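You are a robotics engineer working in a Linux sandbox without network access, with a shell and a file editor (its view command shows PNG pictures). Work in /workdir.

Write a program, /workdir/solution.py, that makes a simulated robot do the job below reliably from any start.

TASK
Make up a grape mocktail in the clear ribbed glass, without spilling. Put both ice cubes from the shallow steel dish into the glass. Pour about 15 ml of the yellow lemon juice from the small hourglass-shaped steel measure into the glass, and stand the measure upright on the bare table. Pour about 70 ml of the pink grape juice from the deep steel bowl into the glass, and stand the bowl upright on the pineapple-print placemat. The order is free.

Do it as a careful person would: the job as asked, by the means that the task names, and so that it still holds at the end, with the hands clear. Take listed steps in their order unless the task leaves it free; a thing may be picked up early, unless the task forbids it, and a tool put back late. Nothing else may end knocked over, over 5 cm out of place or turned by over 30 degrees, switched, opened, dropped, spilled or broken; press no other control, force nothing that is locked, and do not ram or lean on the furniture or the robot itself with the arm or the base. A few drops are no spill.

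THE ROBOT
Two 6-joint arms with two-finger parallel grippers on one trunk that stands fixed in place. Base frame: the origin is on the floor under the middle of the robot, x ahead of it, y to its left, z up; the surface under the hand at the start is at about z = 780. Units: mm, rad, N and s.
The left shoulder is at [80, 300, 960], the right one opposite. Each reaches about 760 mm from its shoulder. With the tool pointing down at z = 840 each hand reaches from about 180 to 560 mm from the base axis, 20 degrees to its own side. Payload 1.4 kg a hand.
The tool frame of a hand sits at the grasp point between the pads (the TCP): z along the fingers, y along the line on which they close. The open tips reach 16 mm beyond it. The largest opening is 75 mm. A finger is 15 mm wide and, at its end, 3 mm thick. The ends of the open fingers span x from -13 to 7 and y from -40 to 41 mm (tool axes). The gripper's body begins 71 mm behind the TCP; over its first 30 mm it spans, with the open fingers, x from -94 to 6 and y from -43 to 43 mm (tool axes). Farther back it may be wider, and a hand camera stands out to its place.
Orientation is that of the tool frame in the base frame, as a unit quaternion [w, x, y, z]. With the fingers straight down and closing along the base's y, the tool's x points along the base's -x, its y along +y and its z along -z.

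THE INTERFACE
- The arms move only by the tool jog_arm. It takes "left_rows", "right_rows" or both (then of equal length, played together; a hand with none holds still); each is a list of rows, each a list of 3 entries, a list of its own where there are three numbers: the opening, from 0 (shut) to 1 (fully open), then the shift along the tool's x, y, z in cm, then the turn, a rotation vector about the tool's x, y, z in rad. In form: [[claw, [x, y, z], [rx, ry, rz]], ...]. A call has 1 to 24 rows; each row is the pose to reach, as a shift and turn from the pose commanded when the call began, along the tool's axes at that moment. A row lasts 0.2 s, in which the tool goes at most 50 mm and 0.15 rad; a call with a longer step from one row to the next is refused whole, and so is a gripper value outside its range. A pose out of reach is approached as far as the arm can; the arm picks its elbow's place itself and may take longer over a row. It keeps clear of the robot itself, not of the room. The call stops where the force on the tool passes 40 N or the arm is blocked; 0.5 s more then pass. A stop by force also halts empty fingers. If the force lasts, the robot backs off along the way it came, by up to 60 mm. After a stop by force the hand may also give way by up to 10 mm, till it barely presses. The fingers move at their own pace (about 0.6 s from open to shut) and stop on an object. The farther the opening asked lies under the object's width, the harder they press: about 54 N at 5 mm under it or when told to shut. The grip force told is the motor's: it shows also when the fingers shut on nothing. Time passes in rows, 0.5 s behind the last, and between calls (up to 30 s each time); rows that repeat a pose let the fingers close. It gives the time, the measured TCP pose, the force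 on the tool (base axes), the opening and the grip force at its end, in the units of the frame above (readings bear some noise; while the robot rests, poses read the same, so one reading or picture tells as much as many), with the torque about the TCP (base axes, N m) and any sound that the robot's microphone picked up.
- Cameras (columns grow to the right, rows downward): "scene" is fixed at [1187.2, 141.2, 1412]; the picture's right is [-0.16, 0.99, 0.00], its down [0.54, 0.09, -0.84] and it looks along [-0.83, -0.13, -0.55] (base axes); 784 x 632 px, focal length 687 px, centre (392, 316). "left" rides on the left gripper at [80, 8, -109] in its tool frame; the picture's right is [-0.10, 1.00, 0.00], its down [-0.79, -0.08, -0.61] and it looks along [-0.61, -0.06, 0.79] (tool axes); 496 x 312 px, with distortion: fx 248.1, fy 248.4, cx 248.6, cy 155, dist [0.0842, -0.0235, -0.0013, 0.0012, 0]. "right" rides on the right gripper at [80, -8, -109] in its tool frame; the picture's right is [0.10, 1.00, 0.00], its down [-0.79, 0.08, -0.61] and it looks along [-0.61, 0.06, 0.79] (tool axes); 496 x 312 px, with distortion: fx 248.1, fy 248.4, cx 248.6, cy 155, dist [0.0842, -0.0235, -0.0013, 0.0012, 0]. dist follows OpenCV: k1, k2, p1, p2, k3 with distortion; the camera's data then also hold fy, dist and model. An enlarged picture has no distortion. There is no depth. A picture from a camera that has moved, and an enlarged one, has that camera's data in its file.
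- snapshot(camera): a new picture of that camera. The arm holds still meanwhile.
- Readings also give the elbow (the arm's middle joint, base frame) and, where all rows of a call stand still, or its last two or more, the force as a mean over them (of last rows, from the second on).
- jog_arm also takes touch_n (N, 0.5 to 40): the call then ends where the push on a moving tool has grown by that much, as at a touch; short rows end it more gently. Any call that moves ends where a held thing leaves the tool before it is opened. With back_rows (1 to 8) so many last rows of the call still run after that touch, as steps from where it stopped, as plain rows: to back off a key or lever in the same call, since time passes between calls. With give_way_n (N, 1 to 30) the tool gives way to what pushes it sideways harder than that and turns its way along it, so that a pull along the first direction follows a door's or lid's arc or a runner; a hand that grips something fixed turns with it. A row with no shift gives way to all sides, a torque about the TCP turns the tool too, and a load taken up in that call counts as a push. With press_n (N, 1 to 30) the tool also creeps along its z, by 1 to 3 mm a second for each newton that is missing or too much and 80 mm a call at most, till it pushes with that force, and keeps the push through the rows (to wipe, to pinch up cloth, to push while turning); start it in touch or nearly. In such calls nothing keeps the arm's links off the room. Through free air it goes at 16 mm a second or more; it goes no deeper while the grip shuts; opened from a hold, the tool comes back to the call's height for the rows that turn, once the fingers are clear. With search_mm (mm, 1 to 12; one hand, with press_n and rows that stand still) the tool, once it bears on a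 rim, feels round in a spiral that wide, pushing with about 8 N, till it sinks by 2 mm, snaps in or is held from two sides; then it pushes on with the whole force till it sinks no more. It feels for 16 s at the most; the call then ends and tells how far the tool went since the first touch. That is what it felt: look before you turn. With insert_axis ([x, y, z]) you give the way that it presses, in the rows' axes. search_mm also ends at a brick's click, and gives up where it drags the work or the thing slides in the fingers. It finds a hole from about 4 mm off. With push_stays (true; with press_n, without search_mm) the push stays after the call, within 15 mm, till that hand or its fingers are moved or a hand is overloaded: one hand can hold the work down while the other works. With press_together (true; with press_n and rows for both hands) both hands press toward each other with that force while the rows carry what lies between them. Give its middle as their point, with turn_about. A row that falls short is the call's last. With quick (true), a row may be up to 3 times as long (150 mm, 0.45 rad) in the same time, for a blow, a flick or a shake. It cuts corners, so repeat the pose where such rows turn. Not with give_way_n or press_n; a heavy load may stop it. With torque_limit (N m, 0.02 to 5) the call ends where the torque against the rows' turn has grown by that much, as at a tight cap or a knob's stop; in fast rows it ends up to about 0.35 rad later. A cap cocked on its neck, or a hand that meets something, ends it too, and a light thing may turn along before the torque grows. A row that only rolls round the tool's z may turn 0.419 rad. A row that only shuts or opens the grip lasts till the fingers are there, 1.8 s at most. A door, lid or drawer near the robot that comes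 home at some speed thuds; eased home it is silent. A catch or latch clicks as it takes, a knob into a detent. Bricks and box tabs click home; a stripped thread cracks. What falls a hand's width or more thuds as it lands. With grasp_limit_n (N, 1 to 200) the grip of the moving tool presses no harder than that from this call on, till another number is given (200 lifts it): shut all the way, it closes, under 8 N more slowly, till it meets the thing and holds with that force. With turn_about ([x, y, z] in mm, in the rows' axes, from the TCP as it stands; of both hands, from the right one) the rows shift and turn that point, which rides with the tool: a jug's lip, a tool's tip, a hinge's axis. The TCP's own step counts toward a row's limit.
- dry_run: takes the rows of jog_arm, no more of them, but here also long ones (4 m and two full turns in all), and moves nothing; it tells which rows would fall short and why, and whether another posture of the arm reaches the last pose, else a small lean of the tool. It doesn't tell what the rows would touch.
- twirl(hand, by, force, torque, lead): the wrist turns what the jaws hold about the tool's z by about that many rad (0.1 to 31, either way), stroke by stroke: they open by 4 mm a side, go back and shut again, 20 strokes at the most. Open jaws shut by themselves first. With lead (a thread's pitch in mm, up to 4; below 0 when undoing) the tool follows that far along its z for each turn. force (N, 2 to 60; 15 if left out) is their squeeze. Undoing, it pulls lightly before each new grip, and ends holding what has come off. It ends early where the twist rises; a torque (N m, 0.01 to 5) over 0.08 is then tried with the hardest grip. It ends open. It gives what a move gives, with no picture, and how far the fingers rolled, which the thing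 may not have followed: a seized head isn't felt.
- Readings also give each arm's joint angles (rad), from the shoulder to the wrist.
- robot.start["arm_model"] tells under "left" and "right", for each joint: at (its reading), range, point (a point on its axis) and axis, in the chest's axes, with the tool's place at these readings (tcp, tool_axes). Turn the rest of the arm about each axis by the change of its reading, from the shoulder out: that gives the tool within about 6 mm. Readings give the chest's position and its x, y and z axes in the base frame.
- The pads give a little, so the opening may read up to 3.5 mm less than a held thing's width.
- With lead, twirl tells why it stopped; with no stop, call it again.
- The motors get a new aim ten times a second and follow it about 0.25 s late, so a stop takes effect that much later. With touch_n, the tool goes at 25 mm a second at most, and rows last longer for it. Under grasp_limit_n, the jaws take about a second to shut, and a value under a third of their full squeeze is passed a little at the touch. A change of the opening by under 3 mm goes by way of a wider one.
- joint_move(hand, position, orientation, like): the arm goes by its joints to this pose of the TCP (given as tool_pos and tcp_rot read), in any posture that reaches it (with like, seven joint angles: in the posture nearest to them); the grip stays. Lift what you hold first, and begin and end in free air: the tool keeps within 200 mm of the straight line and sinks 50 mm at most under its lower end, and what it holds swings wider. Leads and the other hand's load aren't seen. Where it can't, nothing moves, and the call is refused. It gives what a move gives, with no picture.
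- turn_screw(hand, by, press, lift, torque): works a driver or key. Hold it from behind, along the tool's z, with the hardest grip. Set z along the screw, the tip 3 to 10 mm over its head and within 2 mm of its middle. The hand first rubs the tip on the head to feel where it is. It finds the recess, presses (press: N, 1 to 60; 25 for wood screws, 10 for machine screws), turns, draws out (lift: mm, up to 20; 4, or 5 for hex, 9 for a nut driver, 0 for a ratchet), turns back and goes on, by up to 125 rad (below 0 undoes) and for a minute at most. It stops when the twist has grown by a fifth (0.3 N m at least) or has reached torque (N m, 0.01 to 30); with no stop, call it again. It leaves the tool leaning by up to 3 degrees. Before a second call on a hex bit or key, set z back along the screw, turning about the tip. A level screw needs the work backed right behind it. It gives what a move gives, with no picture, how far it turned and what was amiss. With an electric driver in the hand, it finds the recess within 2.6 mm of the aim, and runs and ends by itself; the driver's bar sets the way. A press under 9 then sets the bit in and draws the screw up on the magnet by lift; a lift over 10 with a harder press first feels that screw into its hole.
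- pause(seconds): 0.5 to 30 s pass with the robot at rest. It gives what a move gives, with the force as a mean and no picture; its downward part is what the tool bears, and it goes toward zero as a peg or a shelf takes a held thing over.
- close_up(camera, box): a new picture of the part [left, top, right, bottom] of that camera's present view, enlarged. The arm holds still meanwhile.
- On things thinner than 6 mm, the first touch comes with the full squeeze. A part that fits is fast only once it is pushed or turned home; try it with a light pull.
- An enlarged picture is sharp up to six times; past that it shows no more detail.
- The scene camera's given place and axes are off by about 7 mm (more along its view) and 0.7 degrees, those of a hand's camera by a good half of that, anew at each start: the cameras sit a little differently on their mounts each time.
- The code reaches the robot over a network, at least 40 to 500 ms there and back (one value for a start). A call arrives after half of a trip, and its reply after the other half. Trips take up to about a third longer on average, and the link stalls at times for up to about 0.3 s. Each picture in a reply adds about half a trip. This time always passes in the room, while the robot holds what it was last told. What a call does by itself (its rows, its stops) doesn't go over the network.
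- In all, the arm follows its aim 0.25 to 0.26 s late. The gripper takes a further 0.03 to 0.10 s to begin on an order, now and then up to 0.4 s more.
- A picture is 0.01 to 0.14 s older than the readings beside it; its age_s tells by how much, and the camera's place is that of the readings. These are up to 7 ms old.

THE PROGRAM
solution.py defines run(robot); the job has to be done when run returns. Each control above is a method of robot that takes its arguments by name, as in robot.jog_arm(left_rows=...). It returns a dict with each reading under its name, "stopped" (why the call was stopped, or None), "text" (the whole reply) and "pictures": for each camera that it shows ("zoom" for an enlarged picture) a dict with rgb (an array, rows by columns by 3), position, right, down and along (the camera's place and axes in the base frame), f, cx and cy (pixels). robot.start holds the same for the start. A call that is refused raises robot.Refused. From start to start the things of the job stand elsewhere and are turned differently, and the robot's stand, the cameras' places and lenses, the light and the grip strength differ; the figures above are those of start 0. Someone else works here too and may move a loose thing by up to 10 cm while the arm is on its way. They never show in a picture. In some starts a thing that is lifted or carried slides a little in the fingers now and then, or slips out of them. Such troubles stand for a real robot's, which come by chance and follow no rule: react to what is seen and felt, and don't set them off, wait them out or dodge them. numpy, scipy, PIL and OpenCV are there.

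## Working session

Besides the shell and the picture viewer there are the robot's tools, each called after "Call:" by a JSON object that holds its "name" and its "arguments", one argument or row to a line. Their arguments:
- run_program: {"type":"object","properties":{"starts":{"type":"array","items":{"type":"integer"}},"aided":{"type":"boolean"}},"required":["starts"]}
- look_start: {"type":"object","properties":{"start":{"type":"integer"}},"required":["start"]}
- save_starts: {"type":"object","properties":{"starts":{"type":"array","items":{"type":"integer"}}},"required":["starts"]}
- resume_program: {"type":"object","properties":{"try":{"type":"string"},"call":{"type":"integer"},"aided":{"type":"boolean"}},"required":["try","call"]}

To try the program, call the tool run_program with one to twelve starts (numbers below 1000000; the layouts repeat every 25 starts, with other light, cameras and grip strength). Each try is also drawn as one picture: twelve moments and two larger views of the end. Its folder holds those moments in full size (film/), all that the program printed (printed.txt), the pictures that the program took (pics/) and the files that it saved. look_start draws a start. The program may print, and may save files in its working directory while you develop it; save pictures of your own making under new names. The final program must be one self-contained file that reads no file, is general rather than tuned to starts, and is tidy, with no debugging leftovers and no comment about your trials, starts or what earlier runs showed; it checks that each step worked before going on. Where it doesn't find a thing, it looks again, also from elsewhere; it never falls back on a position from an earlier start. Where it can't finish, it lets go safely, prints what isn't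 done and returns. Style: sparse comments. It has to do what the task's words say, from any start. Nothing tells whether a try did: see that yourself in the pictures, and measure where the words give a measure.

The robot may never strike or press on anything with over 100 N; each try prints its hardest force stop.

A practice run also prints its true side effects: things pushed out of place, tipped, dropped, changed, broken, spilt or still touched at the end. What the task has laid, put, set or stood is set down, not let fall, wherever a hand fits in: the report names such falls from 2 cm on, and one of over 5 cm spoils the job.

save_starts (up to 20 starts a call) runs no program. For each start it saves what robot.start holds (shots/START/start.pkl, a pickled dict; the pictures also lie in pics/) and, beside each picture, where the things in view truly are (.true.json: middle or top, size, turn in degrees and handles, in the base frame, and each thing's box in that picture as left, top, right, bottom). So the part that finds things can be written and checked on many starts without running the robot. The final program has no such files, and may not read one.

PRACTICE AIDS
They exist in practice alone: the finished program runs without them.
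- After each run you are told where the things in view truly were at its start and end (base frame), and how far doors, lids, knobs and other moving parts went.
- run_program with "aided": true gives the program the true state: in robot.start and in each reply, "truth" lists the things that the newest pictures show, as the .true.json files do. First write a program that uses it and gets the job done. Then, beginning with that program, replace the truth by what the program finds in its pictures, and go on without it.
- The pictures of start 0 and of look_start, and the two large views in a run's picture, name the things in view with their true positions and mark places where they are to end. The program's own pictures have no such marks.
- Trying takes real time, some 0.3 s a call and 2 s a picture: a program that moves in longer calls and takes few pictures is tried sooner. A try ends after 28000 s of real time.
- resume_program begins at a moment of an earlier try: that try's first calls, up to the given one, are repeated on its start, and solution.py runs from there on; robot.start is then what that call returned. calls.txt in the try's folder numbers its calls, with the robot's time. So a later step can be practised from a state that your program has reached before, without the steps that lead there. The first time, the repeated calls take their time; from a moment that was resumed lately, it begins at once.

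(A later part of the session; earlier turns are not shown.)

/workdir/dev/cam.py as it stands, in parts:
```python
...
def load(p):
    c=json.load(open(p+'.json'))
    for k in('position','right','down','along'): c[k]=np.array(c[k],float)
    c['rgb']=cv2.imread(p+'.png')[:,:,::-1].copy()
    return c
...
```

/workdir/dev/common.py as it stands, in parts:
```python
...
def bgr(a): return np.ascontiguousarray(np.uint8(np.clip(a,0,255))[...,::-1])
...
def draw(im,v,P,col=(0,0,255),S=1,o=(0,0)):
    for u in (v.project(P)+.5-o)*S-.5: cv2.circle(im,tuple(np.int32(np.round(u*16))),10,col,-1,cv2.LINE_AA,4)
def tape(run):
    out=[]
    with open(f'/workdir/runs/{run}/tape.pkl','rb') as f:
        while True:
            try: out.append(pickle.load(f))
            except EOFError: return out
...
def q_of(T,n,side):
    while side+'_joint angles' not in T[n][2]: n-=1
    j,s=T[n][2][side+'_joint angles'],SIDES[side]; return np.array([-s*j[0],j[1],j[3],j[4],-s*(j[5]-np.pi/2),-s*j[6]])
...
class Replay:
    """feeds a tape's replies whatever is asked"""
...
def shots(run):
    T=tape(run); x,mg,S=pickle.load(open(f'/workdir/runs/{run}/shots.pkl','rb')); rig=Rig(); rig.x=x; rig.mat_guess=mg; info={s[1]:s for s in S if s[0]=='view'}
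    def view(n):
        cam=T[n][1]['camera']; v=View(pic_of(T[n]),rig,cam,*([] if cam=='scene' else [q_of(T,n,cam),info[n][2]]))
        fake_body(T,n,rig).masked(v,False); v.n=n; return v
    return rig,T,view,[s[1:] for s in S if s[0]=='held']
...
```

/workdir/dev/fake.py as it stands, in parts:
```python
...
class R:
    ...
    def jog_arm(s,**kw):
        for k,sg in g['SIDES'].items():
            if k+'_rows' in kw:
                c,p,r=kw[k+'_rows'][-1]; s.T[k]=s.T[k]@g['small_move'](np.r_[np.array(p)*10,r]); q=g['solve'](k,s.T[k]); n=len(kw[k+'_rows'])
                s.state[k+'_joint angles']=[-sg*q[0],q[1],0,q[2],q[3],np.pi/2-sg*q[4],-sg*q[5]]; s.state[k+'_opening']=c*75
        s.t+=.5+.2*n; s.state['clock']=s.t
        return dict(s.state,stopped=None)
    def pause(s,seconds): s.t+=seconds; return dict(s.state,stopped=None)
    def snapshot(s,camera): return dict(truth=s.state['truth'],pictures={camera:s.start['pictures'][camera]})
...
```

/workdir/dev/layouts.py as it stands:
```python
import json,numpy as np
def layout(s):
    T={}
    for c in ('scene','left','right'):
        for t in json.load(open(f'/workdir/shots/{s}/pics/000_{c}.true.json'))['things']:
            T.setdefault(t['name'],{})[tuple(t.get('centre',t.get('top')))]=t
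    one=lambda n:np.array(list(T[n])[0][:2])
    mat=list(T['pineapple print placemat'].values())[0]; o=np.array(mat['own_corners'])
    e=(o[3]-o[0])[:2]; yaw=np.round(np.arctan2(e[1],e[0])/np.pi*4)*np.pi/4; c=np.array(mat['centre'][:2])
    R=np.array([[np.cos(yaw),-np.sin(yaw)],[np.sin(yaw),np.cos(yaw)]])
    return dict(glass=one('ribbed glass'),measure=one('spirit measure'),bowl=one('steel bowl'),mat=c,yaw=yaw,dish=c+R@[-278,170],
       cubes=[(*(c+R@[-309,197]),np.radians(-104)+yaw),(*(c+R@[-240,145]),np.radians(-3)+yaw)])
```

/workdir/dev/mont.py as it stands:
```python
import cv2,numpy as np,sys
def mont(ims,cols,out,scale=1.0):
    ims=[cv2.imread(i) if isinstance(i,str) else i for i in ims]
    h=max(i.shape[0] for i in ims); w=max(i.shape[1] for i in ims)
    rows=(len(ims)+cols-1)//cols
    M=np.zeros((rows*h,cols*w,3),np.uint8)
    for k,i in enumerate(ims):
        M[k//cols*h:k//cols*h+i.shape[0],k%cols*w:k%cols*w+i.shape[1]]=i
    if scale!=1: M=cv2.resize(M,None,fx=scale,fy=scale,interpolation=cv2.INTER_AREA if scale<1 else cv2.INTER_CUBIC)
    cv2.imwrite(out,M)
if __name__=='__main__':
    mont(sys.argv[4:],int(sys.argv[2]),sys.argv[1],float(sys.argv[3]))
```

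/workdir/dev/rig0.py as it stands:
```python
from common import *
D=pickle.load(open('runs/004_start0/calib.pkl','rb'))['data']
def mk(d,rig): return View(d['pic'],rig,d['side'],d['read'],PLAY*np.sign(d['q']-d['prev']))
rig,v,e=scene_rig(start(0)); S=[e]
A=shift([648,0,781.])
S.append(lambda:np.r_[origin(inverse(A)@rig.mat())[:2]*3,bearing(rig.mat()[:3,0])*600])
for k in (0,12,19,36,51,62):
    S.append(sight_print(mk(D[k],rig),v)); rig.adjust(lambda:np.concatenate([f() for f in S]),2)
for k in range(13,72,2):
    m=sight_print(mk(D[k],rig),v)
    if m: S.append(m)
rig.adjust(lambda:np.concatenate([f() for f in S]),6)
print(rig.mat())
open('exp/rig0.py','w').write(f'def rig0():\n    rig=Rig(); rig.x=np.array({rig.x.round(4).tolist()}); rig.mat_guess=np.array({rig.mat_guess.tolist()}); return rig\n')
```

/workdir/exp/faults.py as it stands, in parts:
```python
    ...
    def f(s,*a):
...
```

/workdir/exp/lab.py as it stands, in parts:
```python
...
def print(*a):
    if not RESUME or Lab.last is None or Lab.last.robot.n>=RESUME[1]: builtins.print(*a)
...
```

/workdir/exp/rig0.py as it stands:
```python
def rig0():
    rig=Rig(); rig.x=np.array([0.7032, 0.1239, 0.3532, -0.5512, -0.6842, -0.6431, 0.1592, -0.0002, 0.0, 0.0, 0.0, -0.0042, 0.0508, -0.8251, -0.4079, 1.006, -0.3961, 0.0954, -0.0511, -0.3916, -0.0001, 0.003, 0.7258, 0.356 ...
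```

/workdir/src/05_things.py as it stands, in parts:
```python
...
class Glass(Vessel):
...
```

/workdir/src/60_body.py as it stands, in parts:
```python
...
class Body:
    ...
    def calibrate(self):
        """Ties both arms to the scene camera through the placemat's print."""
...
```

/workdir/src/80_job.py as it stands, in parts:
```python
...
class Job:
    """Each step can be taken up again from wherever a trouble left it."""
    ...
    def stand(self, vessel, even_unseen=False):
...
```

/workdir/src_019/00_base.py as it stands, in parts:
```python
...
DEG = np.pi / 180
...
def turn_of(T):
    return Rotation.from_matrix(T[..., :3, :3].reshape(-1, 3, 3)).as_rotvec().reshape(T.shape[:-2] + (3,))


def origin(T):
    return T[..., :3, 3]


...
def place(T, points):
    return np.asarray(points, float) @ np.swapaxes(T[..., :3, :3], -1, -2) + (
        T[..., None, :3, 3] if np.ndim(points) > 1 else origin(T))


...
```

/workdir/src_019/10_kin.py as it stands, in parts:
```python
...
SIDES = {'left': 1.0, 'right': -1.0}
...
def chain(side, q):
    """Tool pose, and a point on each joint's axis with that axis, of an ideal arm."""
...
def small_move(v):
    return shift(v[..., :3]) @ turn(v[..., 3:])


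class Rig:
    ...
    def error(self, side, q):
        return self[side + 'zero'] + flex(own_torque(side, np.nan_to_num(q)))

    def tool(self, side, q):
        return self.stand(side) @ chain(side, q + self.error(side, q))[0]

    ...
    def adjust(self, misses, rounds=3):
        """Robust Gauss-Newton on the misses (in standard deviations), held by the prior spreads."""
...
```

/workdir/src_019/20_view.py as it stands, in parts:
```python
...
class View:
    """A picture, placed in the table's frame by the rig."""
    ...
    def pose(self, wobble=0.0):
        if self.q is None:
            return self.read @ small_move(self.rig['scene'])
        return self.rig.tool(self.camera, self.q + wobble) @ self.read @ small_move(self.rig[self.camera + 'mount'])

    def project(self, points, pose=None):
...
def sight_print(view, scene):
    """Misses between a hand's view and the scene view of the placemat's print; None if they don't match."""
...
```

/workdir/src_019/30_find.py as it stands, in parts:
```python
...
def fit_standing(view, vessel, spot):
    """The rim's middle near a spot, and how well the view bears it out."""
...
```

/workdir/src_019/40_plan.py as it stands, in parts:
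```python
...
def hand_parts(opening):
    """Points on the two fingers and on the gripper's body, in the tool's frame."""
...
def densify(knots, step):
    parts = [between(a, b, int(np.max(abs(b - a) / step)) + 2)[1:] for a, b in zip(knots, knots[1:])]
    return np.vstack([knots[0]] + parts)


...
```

View /workdir/view/a.png

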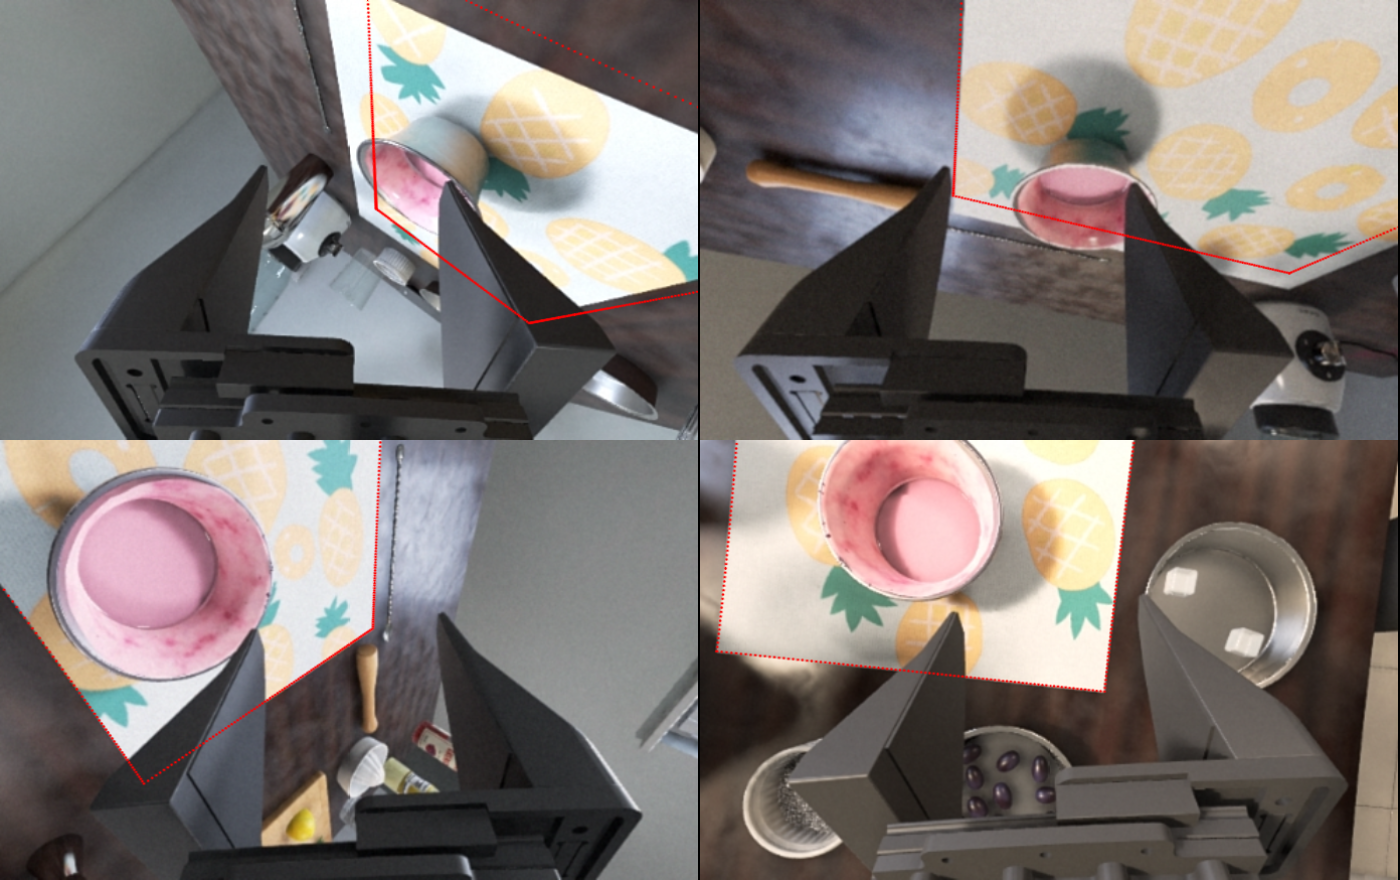

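```bash
cd /workdir && sed -n 34,39p runs/024_start30/calls.txt | cut -c1-120; cat > solution.py <<'E'
import numpy as np, cv2
def run(robot):
    first=None
    for i in range(7):
        p=robot.snapshot(camera='right')['pictures']['right']; g=np.float32(p['rgb']).mean(-1)[:130]
        if first is None: first=g
        print(i,p['position'],np.round(p['along'],4),p.get('age_s'),np.round(cv2.phaseCorrelate(first,g)[0],1))
        if i in (3,5):
            r=robot.pause(seconds=1); print(r['right_joint angles'],r['right_wrist_force'],r['right_torque'])
E
```

```text
34 85.2 s jog_arm
35 85.4 s snapshot
36 90.7 s jog_arm
37 90.8 s snapshot
38 95.5 s jog_arm
39 95.7 s snapshot
```

Call:
{"name": "resume_program", "arguments": {
  "try": "024_start30",
  "call": 36,
  "aided": true
}}

```text
start 30: the program ran to its end; ended at 96 s after 9 calls; force stops 0; side effects: none; picture: runs/025_start30/film.png
truly, at the start (base frame, mm): ice cube middle [389.0, 347.0, 792.0], turned -104.0 degrees; ribbed glass middle [358.0, 170.0, 838.0], turned -152.0 degrees; ice cube middle [458.0, 295.0, 792.0], turned -3.0 degrees; spirit measure middle [308.0, -100.0, 824.0], turned 17.0 degrees; dark wooden table top [720.0, 150.0, 780.0], turned -90.0 degrees; steel bowl middle [736.0, 15.0, 812.0], turned -77.0 degrees; pineapple print placemat middle [698.0, 150.0, 781.0], its own corners [[518.0, 410.0, 781.0], [518.0, -110.0, 781.0], [878.0, -110.0, 781.0], [878.0, 410.0, 781.0]], 100% lying open; ice dish middle [420.0, 320.0, 798.0], turned -90.0 degrees; lemon half middle [575.0, -395.0, 813.0], turned -90.0 degrees; black grape middle [574.0, 490.0, 791.0], turned -83.0 degrees; black grape middle [565.0, 514.0, 790.0], turned -174.0 degrees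; black grape middle [606.0, 486.0, 791.0], turned 39.0 degrees; black grape middle [560.0, 541.0, 791.0], turned 67.0 degrees; wooden board middle [630.0, -480.0, 788.0], turned -90.0 degrees; mint sprig middle [564.0, -556.0, 799.0], turned -105.0 degrees; black grape middle [607.0, 519.0, 791.0], turned 119.0 degrees
truly, at the end (base frame, mm): ice cube middle [389.0, 347.0, 792.0], turned -104.0 degrees; ribbed glass middle [358.0, 170.0, 838.0], turned -152.0 degrees; ice cube middle [458.0, 295.0, 792.0], turned -3.0 degrees; spirit measure middle [308.0, -100.0, 824.0], turned 17.0 degrees; dark wooden table top [720.0, 150.0, 780.0], turned -90.0 degrees; steel bowl middle [736.0, 15.0, 812.0], turned -77.0 degrees; pineapple print placemat middle [698.0, 150.0, 781.0], its own corners [[518.0, 410.0, 781.0], [518.0, -110.0, 781.0], [878.0, -110.0, 781.0], [878.0, 410.0, 781.0]], 100% lying open; wooden muddler middle [852.0, -228.0, 796.0], turned -86.0 degrees; ice dish middle [420.0, 320.0, 798.0], turned -90.0 degrees; bar spoon middle [915.0, -10.0, 784.0], turned -90.0 degrees; black grape middle [560.0, 541.0, 791.0], turned 67.0 degrees; black grape middle [565.0, 514.0, 790.0], turned -174.0 degrees; black grape middle [574.0, 490.0, 791.0], turned -83.0 degrees; black grape middle [578.0, 557.0, 790.0], turned 144.0 degrees; black grape middle [606.0, 486.0, 791.0], turned 39.0 degrees; black grape middle [607.0, 519.0, 791.0], turned 119.0 degrees
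0 [ 685.7 -288.4 1019.2] [ 0.2807  0.9362 -0.2114] 0.032 [0.  0.5]
1 [ 685.9 -288.4 1019.7] [ 0.2809  0.9363 -0.2108] 0.045 [-0.3  0.5]
2 [ 685.8 -288.4 1019.4] [ 0.2807  0.9362 -0.2111] 0.038 [0.2 0.7]
3 [ 686.6 -288.3 1022.3] [ 0.2825  0.9365 -0.2075] 0.018 [0.4 0.8]
[0.159, 1.025, 0.0, 0.593, 0.597, 1.14, -1.325] [-8.1, -1.3, -2.5] [-0.04, 0.01, -0.01]
4 [ 686.7 -288.3 1022.6] [ 0.2826  0.9366 -0.2071] 0.035 [0.4 0.6]
5 [ 686.7 -288.3 1022.7] [ 0.2827  0.9366 -0.2071] 0.028 [0.5 0.7]
[0.159, 1.025, 0.0, 0.592, 0.597, 1.14, -1.325] [-7.1, -1.9, -3.1] [-0.05, 0.02, 0.03]
6 [ 686.9 -288.4 1023.1] [ 0.2831  0.9366 -0.2064] 0.012 [0.5 0.6]
```

```bash
cd /workdir && cat > solution.py <<'E'
import numpy as np, cv2, pickle
def run(robot):
    out=[]
    def look(r):
        p=robot.snapshot(camera='right')['pictures']['right']; out.append((r,p))
        print(r['clock'],r['right_joint angles'],r['right_tool_pos'],r['right_tcp_rot'],p['position'],r['right_wrist_force'])
    look(robot.start)
    look(robot.pause(seconds=3))
    s=robot.snapshot(camera='scene')['pictures']['scene']
    for i in range(8):
        from scipy.spatial.transform import Rotation
        R=Rotation.from_quat(np.roll(out[-1][0]['right_tcp_rot'],-1)).as_matrix(); d=R.T@[-1 if i<4 else 1,0,0]
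        look(robot.jog_arm(right_rows=[[1,(d*k/3).tolist(),[0,0,0]] for k in (1,2,3)]))
    pickle.dump((out,s),open('o.pkl','wb'))
E
```

```text
(no output)
```

Call:
{"name": "resume_program", "arguments": {
  "try": "024_start30",
  "call": 36,
  "aided": true
}}

```text
start 30: the program ran to its end; ended at 108 s after 20 calls; force stops 0; side effects: none; picture: runs/026_start30/film.png
truly, at the start (base frame, mm): ice cube middle [389.0, 347.0, 792.0], turned -104.0 degrees; ribbed glass middle [358.0, 170.0, 838.0], turned -152.0 degrees; ice cube middle [458.0, 295.0, 792.0], turned -3.0 degrees; spirit measure middle [308.0, -100.0, 824.0], turned 17.0 degrees; dark wooden table top [720.0, 150.0, 780.0], turned -90.0 degrees; steel bowl middle [736.0, 15.0, 812.0], turned -77.0 degrees; pineapple print placemat middle [698.0, 150.0, 781.0], its own corners [[518.0, 410.0, 781.0], [518.0, -110.0, 781.0], [878.0, -110.0, 781.0], [878.0, 410.0, 781.0]], 100% lying open; ice dish middle [420.0, 320.0, 798.0], turned -90.0 degrees; lemon half middle [575.0, -395.0, 813.0], turned -90.0 degrees; black grape middle [574.0, 490.0, 791.0], turned -83.0 degrees; black grape middle [565.0, 514.0, 790.0], turned -174.0 degrees; black grape middle [606.0, 486.0, 791.0], turned 39.0 degrees; black grape middle [560.0, 541.0, 791.0], turned 67.0 degrees; wooden board middle [630.0, -480.0, 788.0], turned -90.0 degrees; mint sprig middle [564.0, -556.0, 799.0], turned -105.0 degrees; black grape middle [607.0, 519.0, 791.0], turned 119.0 degrees
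truly, at the end (base frame, mm): ice cube middle [389.0, 347.0, 792.0], turned -104.0 degrees; ribbed glass middle [358.0, 170.0, 838.0], turned -152.0 degrees; ice cube middle [458.0, 295.0, 792.0], turned -3.0 degrees; spirit measure middle [308.0, -100.0, 824.0], turned 17.0 degrees; dark wooden table top [720.0, 150.0, 780.0], turned -90.0 degrees; steel bowl middle [736.0, 15.0, 812.0], turned -77.0 degrees; pineapple print placemat middle [698.0, 150.0, 781.0], its own corners [[518.0, 410.0, 781.0], [518.0, -110.0, 781.0], [878.0, -110.0, 781.0], [878.0, 410.0, 781.0]], 100% lying open; wooden muddler middle [852.0, -228.0, 796.0], turned -86.0 degrees; ice dish middle [420.0, 320.0, 798.0], turned -90.0 degrees; bar spoon middle [915.0, -10.0, 784.0], turned -90.0 degrees; black grape middle [560.0, 541.0, 791.0], turned 67.0 degrees; black grape middle [565.0, 514.0, 790.0], turned -174.0 degrees; black grape middle [574.0, 490.0, 791.0], turned -83.0 degrees; black grape middle [578.0, 557.0, 790.0], turned 144.0 degrees; black grape middle [606.0, 486.0, 791.0], turned 39.0 degrees; black grape middle [607.0, 519.0, 791.0], turned 119.0 degrees
90.7 [0.161, 1.023, 0.0, 0.59, 0.597, 1.14, -1.325] [727.8, -161.2, 993.3] [-0.471, 0.661, -0.578, 0.082] [ 685.7 -288.4 1019.2] [2.2, -0.6, 0.2]
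94.6 [0.159, 1.025, 0.0, 0.593, 0.597, 1.14, -1.325] [727.6, -162.4, 991.0] [-0.47, 0.661, -0.58, 0.08] [ 686.6 -288.4 1022.8] [-8.1, -1.2, -2.8]
96.6 [0.161, 0.946, 0.0, 0.74, 0.513, 1.141, -1.323] [721.0, -162.0, 994.4] [-0.475, 0.659, -0.576, 0.085] [ 680.1 -288.4 1026.4] [14.6, 0.9, 2.0]
98.2 [0.161, 0.883, 0.0, 0.869, 0.463, 1.141, -1.321] [710.0, -163.5, 988.1] [-0.47, 0.66, -0.58, 0.08] [ 669.3 -289.3 1019.5] [11.8, 1.7, 2.2]
99.7 [0.162, 0.827, 0.0, 0.97, 0.415, 1.141, -1.319] [701.0, -163.8, 987.8] [-0.47, 0.66, -0.58, 0.08] [ 659.8 -289.8 1019.2] [10.4, 0.2, 1.9]
101.2 [0.168, 0.773, 0.0, 1.063, 0.377, 1.141, -1.318] [690.4, -162.8, 988.1] [-0.471, 0.661, -0.58, 0.079] [ 650.2 -288.9 1019.3] [9.4, 0.1, 1.4]
102.8 [0.166, 0.792, 0.0, 0.993, 0.393, 1.141, -1.318] [699.2, -162.2, 1003.9] [-0.482, 0.658, -0.571, 0.088] [ 657.7 -288.7 1033.4] [-11.0, -1.6, -1.7]
104.3 [0.164, 0.85, 0.0, 0.892, 0.44, 1.141, -1.319] [709.0, -161.9, 1003.6] [-0.481, 0.658, -0.573, 0.088] [ 667.4 -288.4 1033.1] [-10.3, -1.1, -3.0]
105.8 [0.162, 0.916, 0.0, 0.77, 0.494, 1.141, -1.319] [719.1, -161.3, 1004.2] [-0.482, 0.657, -0.573, 0.089] [ 677.  -287.6 1033.7] [-10.1, -1.2, -2.5]
107.5 [0.161, 1.005, 0.0, 0.62, 0.572, 1.14, -1.319] [727.5, -161.1, 996.3] [-0.475, 0.659, -0.578, 0.084] [ 686.  -286.8 1026.7] [-5.6, -0.8, -2.9]
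```

```bash
cd /workdir/dev && export OMP_NUM_THREADS=1; cat > t42.py <<'E'
from common import *
rig,T,view,H=shots('024_start30'); out,s=pickle.load(open('/workdir/runs/026_start30/o.pkl','rb'))
sn=[n for n in range(1,12) if T[n][0]=='close_up'][0]; scene=view(sn)
import common
_sg=common.sighting
def sg(view,spots,pixels,w):
    P=view.pose(); f=least_squares(lambda e:(view.project(spots(),P@small_move(e))-pixels).ravel(),np.zeros(6)); Q=P@small_move(f.x)
    g=least_squares(lambda e:np.r_[(view.project(spots(),view.pose(e))-pixels).ravel(),e*10],np.zeros(6))
    print('   world',origin(Q-P).round(),(P[:3,:3]@f.x[3:]/DEG).round(1),'joints',(g.x/DEG).round(1),'%.2f'%np.sqrt((g.fun**2).mean()))
common.sighting=sg
ims=[]
for r,p in out:
    q=q_of([(0,0,r)],0,'right'); w=View(p,rig,'right',q,q); print(q,origin(w.read),turn_of(w.read)/DEG,end=''); w.free=view(37).free; sight_print(w,scene)
v=View(s,rig,'scene'); im=cv2.resize(bgr(v.rgb),None,fx=2,fy=2); q=q_of([(0,0,out[1][0])],0,'right')
draw(im,v,place(rig.tool('right',q),np.vstack(hand_parts(75))),(0,0,255),2); draw(im,v,densify(place(rig.stand('right'),chain('right',q+rig.error('right',q))[1]),4),(0,255,0),2)
cv2.imwrite('/workdir/view/a.png',im[100:900,:1000]); print(rig['rightzero']/DEG,rig['leftzero']/DEG)
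E
python t42.py
```

```text
[ 0.16  1.02  0.59  0.6  -0.43 -1.32] [  83.04   -3.95 -108.97] [-30.8  -27.18  81.75]   world [ -9.   1. -20.] [-0.2  3.4  0.1] joints [ 0.2 -0.9  4.9 -0.7 -0.1  0.4] 0.14
[ 0.16  1.02  0.59  0.6  -0.43 -1.32] [  79.69   -8.72 -110.88] [-30.48 -27.75  81.05]   world [-6.  2.  1.] [ 0.3 -0.   0.1] joints [ 0.3 -2.8  5.  -2.4 -0.   0.3] 0.15
[ 0.16  0.95  0.74  0.51 -0.43 -1.32] [  79.36   -9.97 -111.24] [-30.42 -27.89  80.94]   world [-3.  2.  1.] [ 0.3 -0.1  0.1] joints [ 0.2 -1.4  2.3 -1.2 -0.1  0.3] 0.13
[ 0.16  0.88  0.87  0.46 -0.43 -1.32] [  79.19   -8.83 -110.29] [-30.55 -27.75  80.98]   world [-2.  1.  1.] [0.3 0.  0. ] joints [ 0.1 -0.5  0.7 -0.3 -0.1  0.3] 0.16
[ 0.16  0.83  0.97  0.41 -0.43 -1.32] [  78.89   -8.21 -110.3 ] [-30.64 -27.67  81.02]   world [-1.  1.  1.] [ 0.3  0.  -0. ] joints [ 0.1 -0.2  0.1 -0.  -0.1  0.3] 0.12
[ 0.17  0.77  1.06  0.38 -0.43 -1.32] [  79.94   -8.64 -110.47] [-30.44 -27.73  81.11]   world [-1.  1.  1.] [ 0.3  0.  -0. ] joints [ 0.1 -0.3  0.2 -0.  -0.1  0.3] 0.12
[ 0.17  0.79  0.99  0.39 -0.43 -1.32] [  79.69   -8.67 -110.68] [-30.53 -27.72  81.08]   world [-1.  2.  2.] [ 0.3 -0.1  0. ] joints [ 0.2 -0.4  0.2 -0.1 -0.1  0.4] 0.14
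[ 0.16  0.85  0.89  0.44 -0.43 -1.32] [  79.6    -9.23 -110.77] [-30.47 -27.82  81.04]   world [-2.  3.  3.] [ 0.3 -0.1  0.1] joints [ 0.3 -0.6  0.6 -0.3 -0.1  0.4] 0.12
[ 0.16  0.92  0.77  0.49 -0.43 -1.32] [  79.29   -8.84 -110.56] [-30.52 -27.81  81.01]   world [-2.  4.  2.] [ 0.3 -0.1  0.2] joints [ 0.4 -0.9  1.2 -0.5 -0.   0.4] 0.13
[ 0.16  1.    0.62  0.57 -0.43 -1.32] [  79.72   -8.37 -110.26] [-30.55 -27.69  81.11]   world [-5.  4.  1.] [ 0.4 -0.1  0.2] joints [ 0.4 -2.5  4.5 -2.2 -0.1  0.4] 0.16
[-0.68  1.33  0.21  2.8  -0.81  4.33] [-0.18 -0.35 -0.29  0.11 -0.42 -4.1 ]
```

View /workdir/view/a.png

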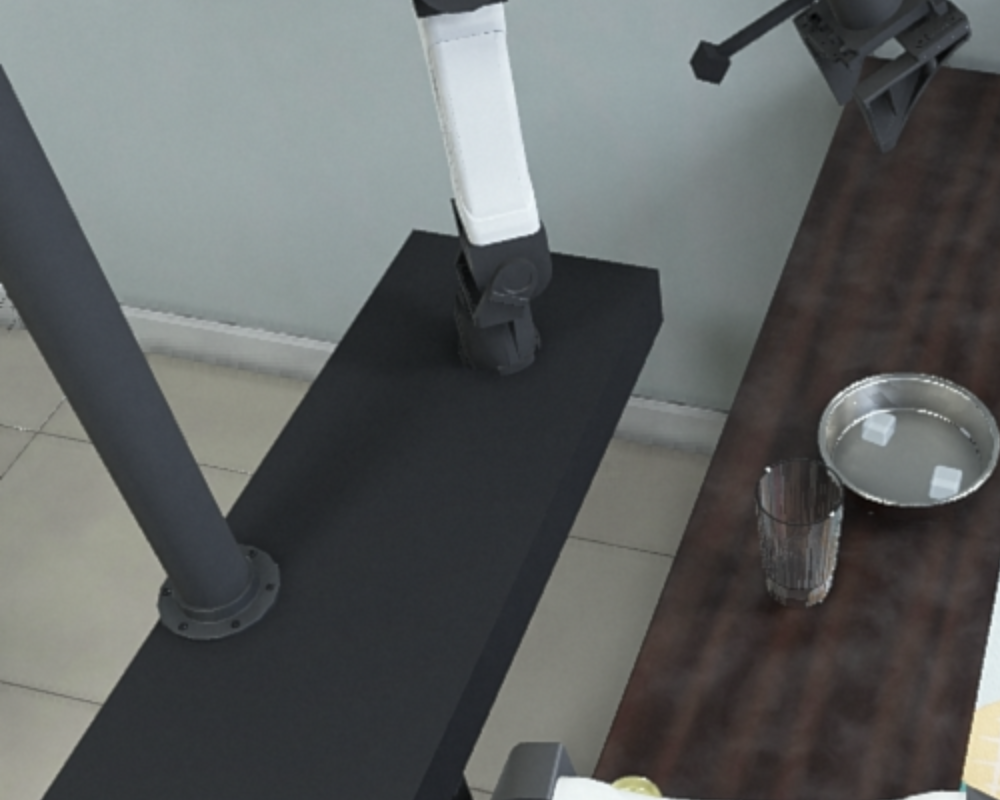

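```bash
cd /workdir/dev && export OMP_NUM_THREADS=1; cat > t43.py <<'E'
from common import *
import common
_sp=common.sight_print; _se=common.sight_mat_edges; S=[]; E=[]
def sp(view,scene):
    s=_sp(view,scene)
    if s: S.append((s,view,R.n))
    return s
def se(v,r): E.append(_se(v,r)); return E[-1]
common.sight_print=sp; common.sight_mat_edges=se
run='024_start30'
R=Replay(run); j=Job(R); j.body.calibrate(); rig0,T,view,H=shots(run); g=Glass(); spot=np.array([354,176.,895])
for leave in ((),(37,),(37,25),(37,30),(37,35)):
    j.rig.adjust(lambda:np.concatenate([E[-1]()]+[s() for s,v,n in S if n not in leave]),6); rig0.x[:]=j.rig.x
    print(leave,'chi %.0f'%(j.rig.x**2).sum(),[fit_standing(view(n),g,spot)[0][:2].round(1).tolist() for n in (169,208,175,177,243)],np.round([np.sqrt((s()**2).mean()) for s,v,n in S[7:]],2))
    print('   ',j.rig.x[j.rig.part['rightfoot']],j.rig.x[j.rig.part['rightzero']],j.rig.x[j.rig.part['rightmount']])
for s,v,n in S[7:]: print(n,v.q)
E
python t43.py; sed -n 1,75p ../src/40_plan.py
```

```text
() chi 26 [[351.6, 172.5], [351.7, 171.4], [357.0, 182.2], [355.8, 181.4], [357.6, 180.6]] [0.24 0.29 0.29 0.26 0.15 4.82 0.18]
    [ 1.54 -0.83  0.77  0.6  -1.04 -0.11] [-0.86  1.9   0.34  1.22 -0.45  1.97] [-0.79  0.07 -0.5   0.49 -0.04  0.68]
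(37,) chi 27 [[350.7, 173.2], [351.1, 172.0], [353.6, 179.1], [353.5, 178.4], [353.9, 176.7]] [0.2  0.26 0.24 0.23 0.11 5.34 0.15]
    [ 1.72 -1.06  0.13 -0.18 -1.25 -0.08] [-0.66  1.28  0.74  1.3  -0.45  2.14] [-0.86 -0.03 -0.28  0.22 -0.05  0.58]
(37, 25) chi 29 [[351.3, 173.6], [351.6, 172.5], [354.3, 181.6], [353.9, 181.0], [354.8, 178.5]] [0.4  0.21 0.22 0.2  0.11 5.47 0.12]
    [ 1.6  -1.21  0.41 -0.24 -1.38 -0.08] [-0.61  1.76  0.13  1.32 -0.48  2.16] [-0.93 -0.24 -0.05  0.34 -0.11  0.49]
(37, 30) chi 27 [[350.7, 173.0], [351.1, 171.9], [354.2, 179.1], [353.8, 178.9], [354.2, 176.8]] [0.18 0.24 0.33 0.25 0.12 5.22 0.13]
    [ 1.72 -0.99  0.12 -0.1  -1.28 -0.09] [-0.69  1.48  0.58  1.31 -0.44  2.13] [-0.85  0.   -0.42  0.07 -0.09  0.55]
(37, 35) chi 26 [[350.7, 173.1], [350.9, 171.9], [354.0, 179.0], [354.0, 178.6], [354.4, 176.8]] [0.2  0.26 0.26 0.24 0.15 5.32 0.14]
    [ 1.73 -1.    0.11 -0.13 -1.14 -0.08] [-0.67  1.14  0.73  1.33 -0.43  2.12] [-0.88  0.01 -0.34  0.2  -0.02  0.62]
25 [ 0.61  0.14  2.05 -0.15  0.05 -1.77]
28 [-0.07  0.89  0.75  1.39 -0.77  1.52]
30 [ 1.09  0.87  1.09 -0.03  0.74  1.76]
32 [ 0.51  0.2   1.64  0.62 -0.05  0.89]
35 [ 1.28  0.84  0.94  1.01  0.87 -1.53]
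37 [ 0.16  1.02  0.59  0.6  -0.43 -1.33]
39 [ 0.56  0.56  1.09  1.26  0.18 -1.78]
# Clearance

FINGER_Z = np.array([13, 5, -5, -17, -29, -41, -50, -58])
FINGER_BACK = np.array([-3, -9, -18, -29, -41, -55, -72, -94])
FINGER_THICK = np.array([3, 4.5, 6.5, 10, 14.5, 19.5, 24, 28])
FINGER_FRONT = 7.0
HIGH_ENOUGH = TABLE + 120
PLATFORM = np.array([[-80, -447, 700], [162, 447, 853]])


def hand_parts(opening):
    """Points on the two fingers and on the gripper's body, in the tool's frame."""
    fingers = [[(x, side * (opening / 2 + y), z) for z, back, thick in zip(FINGER_Z, FINGER_BACK, FINGER_THICK)
                for x, y in ((FINGER_FRONT, 0), (FINGER_FRONT, thick), (back, 0), (back, thick), (back / 2, thick))]
               for side in (-1, 1)]
    body = [(x, y, z) for z, half in ((-71, max(43, opening / 2 + 28)), (-95, 43))
            for x in np.linspace(-94, 8, 5) for y in np.linspace(-half, half, 5) if z > -80 or abs(y) == half]
    return [np.array(part, float) for part in (*fingers, body)]


def arm_balls(rig, side, q):
    """Balls that cover an arm: the first 9 its inner part, the last 7 its hand (the last 2 the gripper)."""
    T, P, axes = chain(side, q + rig.error(side, q))
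    base, shoulder, elbow, wrist, knuckle = (P[..., i, :] for i in range(5))
    balls = [(base - 80 * UP, 45), (shoulder - 10 * UP, 52)]
    balls += [(shoulder + t * (elbow - shoulder), 40) for t in (.2, .4, .6, .8)] + [(elbow, 62)]
    balls += [(elbow + t * (wrist - elbow), 42) for t in (.25, .45, .65, .85)] + [(wrist, 46)]
    balls += [(knuckle - d * axes[..., 4, :], 39) for d in (0, 35, 65)]
    balls += [(place(T, p), r) for p, r in (([-44, 0, -122], 36), ([-82, 0, -102], 20), ([20, 0, -129], 12),
                                            ([50, 0, -129], 12), ([86, 0, -127], 21), ([-44, 0, -72], 62),
                                            ([-8, 0, -14], 32))]
    return place(rig.stand(side), np.stack([p for p, _ in balls], -2)), np.array([r for _, r in balls], float)


def ball_gap(a, ra, b, rb):
    return (norm(a[..., :, None, :] - b[..., None, :, :]) - ra[:, None] - rb).min((-1, -2))


class Room:
    """What an arm has to stay clear of: its opening and load are given, and balls that cover the other arm."""

    def __init__(self, rig, side, vessels, other, opening, load, floor=TABLE):
        self.rig, self.side, self.other, self.floor = rig, side, other, floor
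        self.vessels = [v for v in vessels if v.at is not None]
        self.points = np.vstack([*hand_parts(opening), np.reshape(load, (-1, 3))])
        self.load = np.reshape(load, (-1, 3))[::3]

    def distance(self, p):
        beyond = np.maximum(PLATFORM[0] - p, p - PLATFORM[1])
        on_mat = place(inverse(self.rig.mat()), p)
        gaps = [p[..., 2] - self.floor, norm(beyond.clip(0)), norm(p[..., :2] - [-55, 0]) - 45,
                # Beside and behind the placemat stand other people's things.
                np.maximum(MAT_HALF[0] + 45 - on_mat[..., 0], on_mat[..., 2] - 480),
                np.maximum(np.maximum(MAT_HALF[1] + 110 - abs(on_mat[..., 1]), -MAT_HALF[0] - on_mat[..., 0]),
                           on_mat[..., 2] - 60)]
        return np.min(gaps + [v.distance(p) for v in self.vessels], 0)

    def gap(self, q):
        flat = np.reshape(q, (-1, 6))
        gaps = np.full(len(flat), -999.0)
        valid = np.flatnonzero(leeway(flat) > 0)
        for part in np.array_split(valid, len(valid) // 1000 + 1) if len(valid) else ():
            T = self.rig.tool(self.side, flat[part])
            balls, radii = arm_balls(self.rig, self.side, flat[part])
            found = [self.distance(place(T, self.points)).min(-1),
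                     (self.distance(balls[:, 6:-2]) - radii[6:-2]).min(-1),
                     ball_gap(balls[:, :9], radii[:9], balls[:, -7:], radii[-7:])]
            if len(self.load):
                load = place(T, self.load), np.full(len(self.load), 8.0)
                found.append(ball_gap(balls[:, :12], radii[:12], *load))
                balls, radii = np.concatenate([balls, load[0]], 1), np.r_[radii, load[1]]
            gaps[part] = np.min(found + [ball_gap(balls[:, 6:], radii[6:], *self.other) - 15], 0)
        return gaps.reshape(np.shape(q)[:-1])
```

```bash
cd /workdir/dev && export OMP_NUM_THREADS=1; sed -n 76,166p ../src/40_plan.py; cat > t44.py <<'E'
from common import *
import re,os
for run in sys.argv[1:]:
    T=tape(run); marks=[(int(l.split()[0]),' '.join(l.split()[3:])) for l in open(f'/workdir/runs/{run}/log.txt') if '==' in l and 'add_' not in l]
    out=[]
    for (a,nm),(b,_) in zip(marks,marks[1:]+[(len(T),'')]):
        e=min((T[n][2][s+'_joint angles'][3] for n in range(a,b) for s in SIDES if s+'_rows' in T[n][1] and T[n][2][s+'_opening']<70),default=9)
        if e<.85: out.append('%s %.2f'%(nm,e))
    if out: print(run,out)
E
python t44.py $(ls ../runs | grep "^019\|^020\|^024")
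```

```text
# Planning

def densify(knots, step):
    parts = [between(a, b, int(np.max(abs(b - a) / step)) + 2)[1:] for a, b in zip(knots, knots[1:])]
    return np.vstack([knots[0]] + parts)


def route(room, a, b, joints=lambda s: s, step=.03, scatter=.45, wanted=30.0):
    """Joints along a clear way from state a to b; it may be as tight as its ends only near them."""
    rng = np.random.default_rng(0)
    ends = room.gap(joints(np.array([a, b])))
    spare = min(.05, leeway(joints(np.array([a, b]))).min() - .01)
    ways = [[a, b]]
    for size in np.linspace(.15, 1.6, 240):
        along = np.sort(rng.uniform(0, 1, rng.integers(1, 3)))
        aside = rng.normal(size=len(a)) + .5 * rng.normal(size=(len(along), len(a)))
        ways.append([a, *(a + along[:, None] * (b - a) + aside * scatter * size), b])
    best = (-np.inf, None)
    for knots in ways:
        q = joints(densify(knots, step))
        if leeway(q).min() < spare or abs(np.diff(q, axis=0)).max() > .3:
            continue
        gone = np.r_[0, np.cumsum(abs(np.diff(q, axis=0)).max(1))] * 60
        need = np.minimum(np.minimum(ends[0] + gone, ends[1] + gone[-1] - gone) - 3, wanted)
        gap = room.gap(q)
        if (gap >= need).all():
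            return q
        if (gap >= np.minimum(need, 10)).all() and (gap - need).min() > best[0]:
            best = (gap - need).min(), q
    return best[1]


def upright_route(room, start, end, grip):
    """Like route, for a hand whose vessel has to stay upright."""
    knuckle, base = place(grip, [-CRANK, 0, -HAND]), root(room.side)

    def state(q):
        V = room.rig.tool(room.side, q) @ inverse(grip)
        k = place(V, knuckle) - base
        spin = level_turn(V)
        return np.r_[bearing(k), norm(k[:2]), k[2], spin - bearing(k), turn_of(turn(UP, -spin) @ V)]

    def joints(s):
        V = (shift(base + heading(s[:, 0]) * s[:, 1:2] + s[:, 2:3] * UP) @ turn(UP, s[:, 0] + s[:, 3])
             @ turn(s[:, 4:]) @ shift(-knuckle))
        return room.rig.joints(room.side, V @ grip)

    a, b = state(start), state(end)
    short = wrap(b[3] - a[3])
    for spin in (short, short - np.copysign(2 * np.pi, short)):
        b[3] = a[3] + spin
        q = route(room, a, b, joints, np.array([.025, 10, 10, .04, .03, .03, .03]),
                  np.array([.2, 60, 70, .3, 0, 0, 0]), 22.0)
        if q is not None:
            return q
    return None


def way_up(room, q):
    """Joints along a lift that takes the hand and its load above the vessels, as far as the arm can do that."""
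    T = room.rig.tool(room.side, q)
    height = HIGH_ENOUGH + 20 - place(T, room.points)[:, 2].min()
    best = q[None]
    for pull in (0, .3, -.3, .8) * int(height > 5):
        path = room.rig.joints(room.side, shift(between(0 * UP, height * (UP - pull * heading(q[0])), 16)) @ T)
        good = (leeway(path) > min(.06, leeway(q) - .01)) & (room.gap(path) > min(room.gap(q) - 3, 8))
        best = max(best, path[np.cumprod(good) > 0], key=len)
    return best


def merit(room, q, enough=15.0, least=4.0):
    """How comfortable each row of postures is, from 0 to about 1; negative where it won't do."""
    spare = leeway(q).min(-1)
    score = np.full(spare.shape, -1.0)
    valid = spare > .06
    if valid.any():
        gap = room.gap(q[valid]).min(-1)
        score[valid] = np.where(gap > least, np.minimum(np.minimum(gap / enough, np.sqrt(spare[valid] / .4)), 1)
                                + .1 * np.minimum(spare[valid], .8) + np.minimum(gap, 40) / 400, -1)
    return score


def travel(a, b):
    return np.nan_to_num(abs(a - b).max(-1))


def ranking(merits, costs):
    order = np.argsort(costs - merits)
    return order[merits[order] > 0]


019_start10 ['take_cube 0.73', 'drop_cube 0.73', 'take_cube 0.71', 'drop_cube 0.58', 'pour bowl 0.75', 'stand bowl 0.85']
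019_start11 ['take_cube 0.74', 'drop_cube 0.48', 'stand bowl 0.76']
019_start14 ['pour bowl 0.83', 'stand bowl 0.79']
019_start17 ['take_cube 0.72', 'stand bowl 0.80']
019_start8 ['take_cube 0.83', 'drop_cube 0.75', 'take_cube 0.81', 'drop_cube 0.68', 'pour bowl 0.85']
019_start9 ['take_cube 0.84', 'stand bowl 0.82']
020_start13 ['take_cube 0.76', 'drop_cube 0.76', 'pour bowl 0.83']
020_start18 ['pour measure 0.64', 'stand measure 0.67', 'take bowl 0.84', 'pour bowl 0.81', 'stand bowl 0.63']
020_start19 ['drop_cube 0.59', 'take bowl 0.69', 'pour bowl 0.67']
020_start20 ['take_cube 0.83', 'drop_cube 0.85', 'drop_cube 0.84']
020_start21 ['take_cube 0.80', 'drop_cube 0.71']
020_start22 ['pour bowl 0.83', 'stand bowl 0.56']
020_start23 ['stand bowl 0.47']
020_start24 ['drop_cube 0.55', 'drop_cube 0.53', 'pour bowl 0.75', 'stand bowl 0.75']
020_start25 ['drop_cube 0.68', 'drop_cube 0.69', 'pour bowl 0.56', 'stand bowl 0.81']
020_start26 ['take_cube 0.65', 'drop_cube 0.57', 'take_cube 0.82', 'drop_cube 0.75', 'take bowl 0.76', 'pour bowl 0.74', 'stand bowl 0.52']
020_start27 ['drop_cube 0.68', 'drop_cube 0.67', 'take bowl 0.82', 'pour bowl 0.82']
020_start28 ['take bowl 0.79', 'pour bowl 0.76', 'stand bowl 0.84']
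024_start29 ['drop_cube 0.62', 'take measure 0.75', 'pour measure 0.65', 'stand measure 0.80']
024_start30 ['take bowl 0.75', 'pour bowl 0.74', 'stand bowl 0.79']
024_start31 ['pour bowl 0.85', 'stand bowl 0.79']
024_start32 ['take_cube 0.58', 'take_cube 0.75']
024_start33 ['take_cube 0.79', 'drop_cube 0.80', 'pour bowl 0.84', 'stand bowl 0.83']
024_start34 ['take_cube 0.70', 'drop_cube 0.64', 'pour bowl 0.83', 'stand bowl 0.82']
024_start35 ['take_cube 0.60', 'take_cube 0.83', 'take_cube 0.57', 'pour bowl 0.62']
024_start36 ['take_cube 0.48', 'drop_cube 0.69', 'stand bowl 0.83']
024_start37 ['take bowl 0.79', 'stand bowl 0.81']
024_start38 ['take_cube 0.79', 'drop_cube 0.77', 'drop_cube 0.78', 'pour bowl 0.79']
024_start39 ['drop_cube 0.84', 'take bowl 0.79', 'pour bowl 0.85', 'stand bowl 0.84']
```

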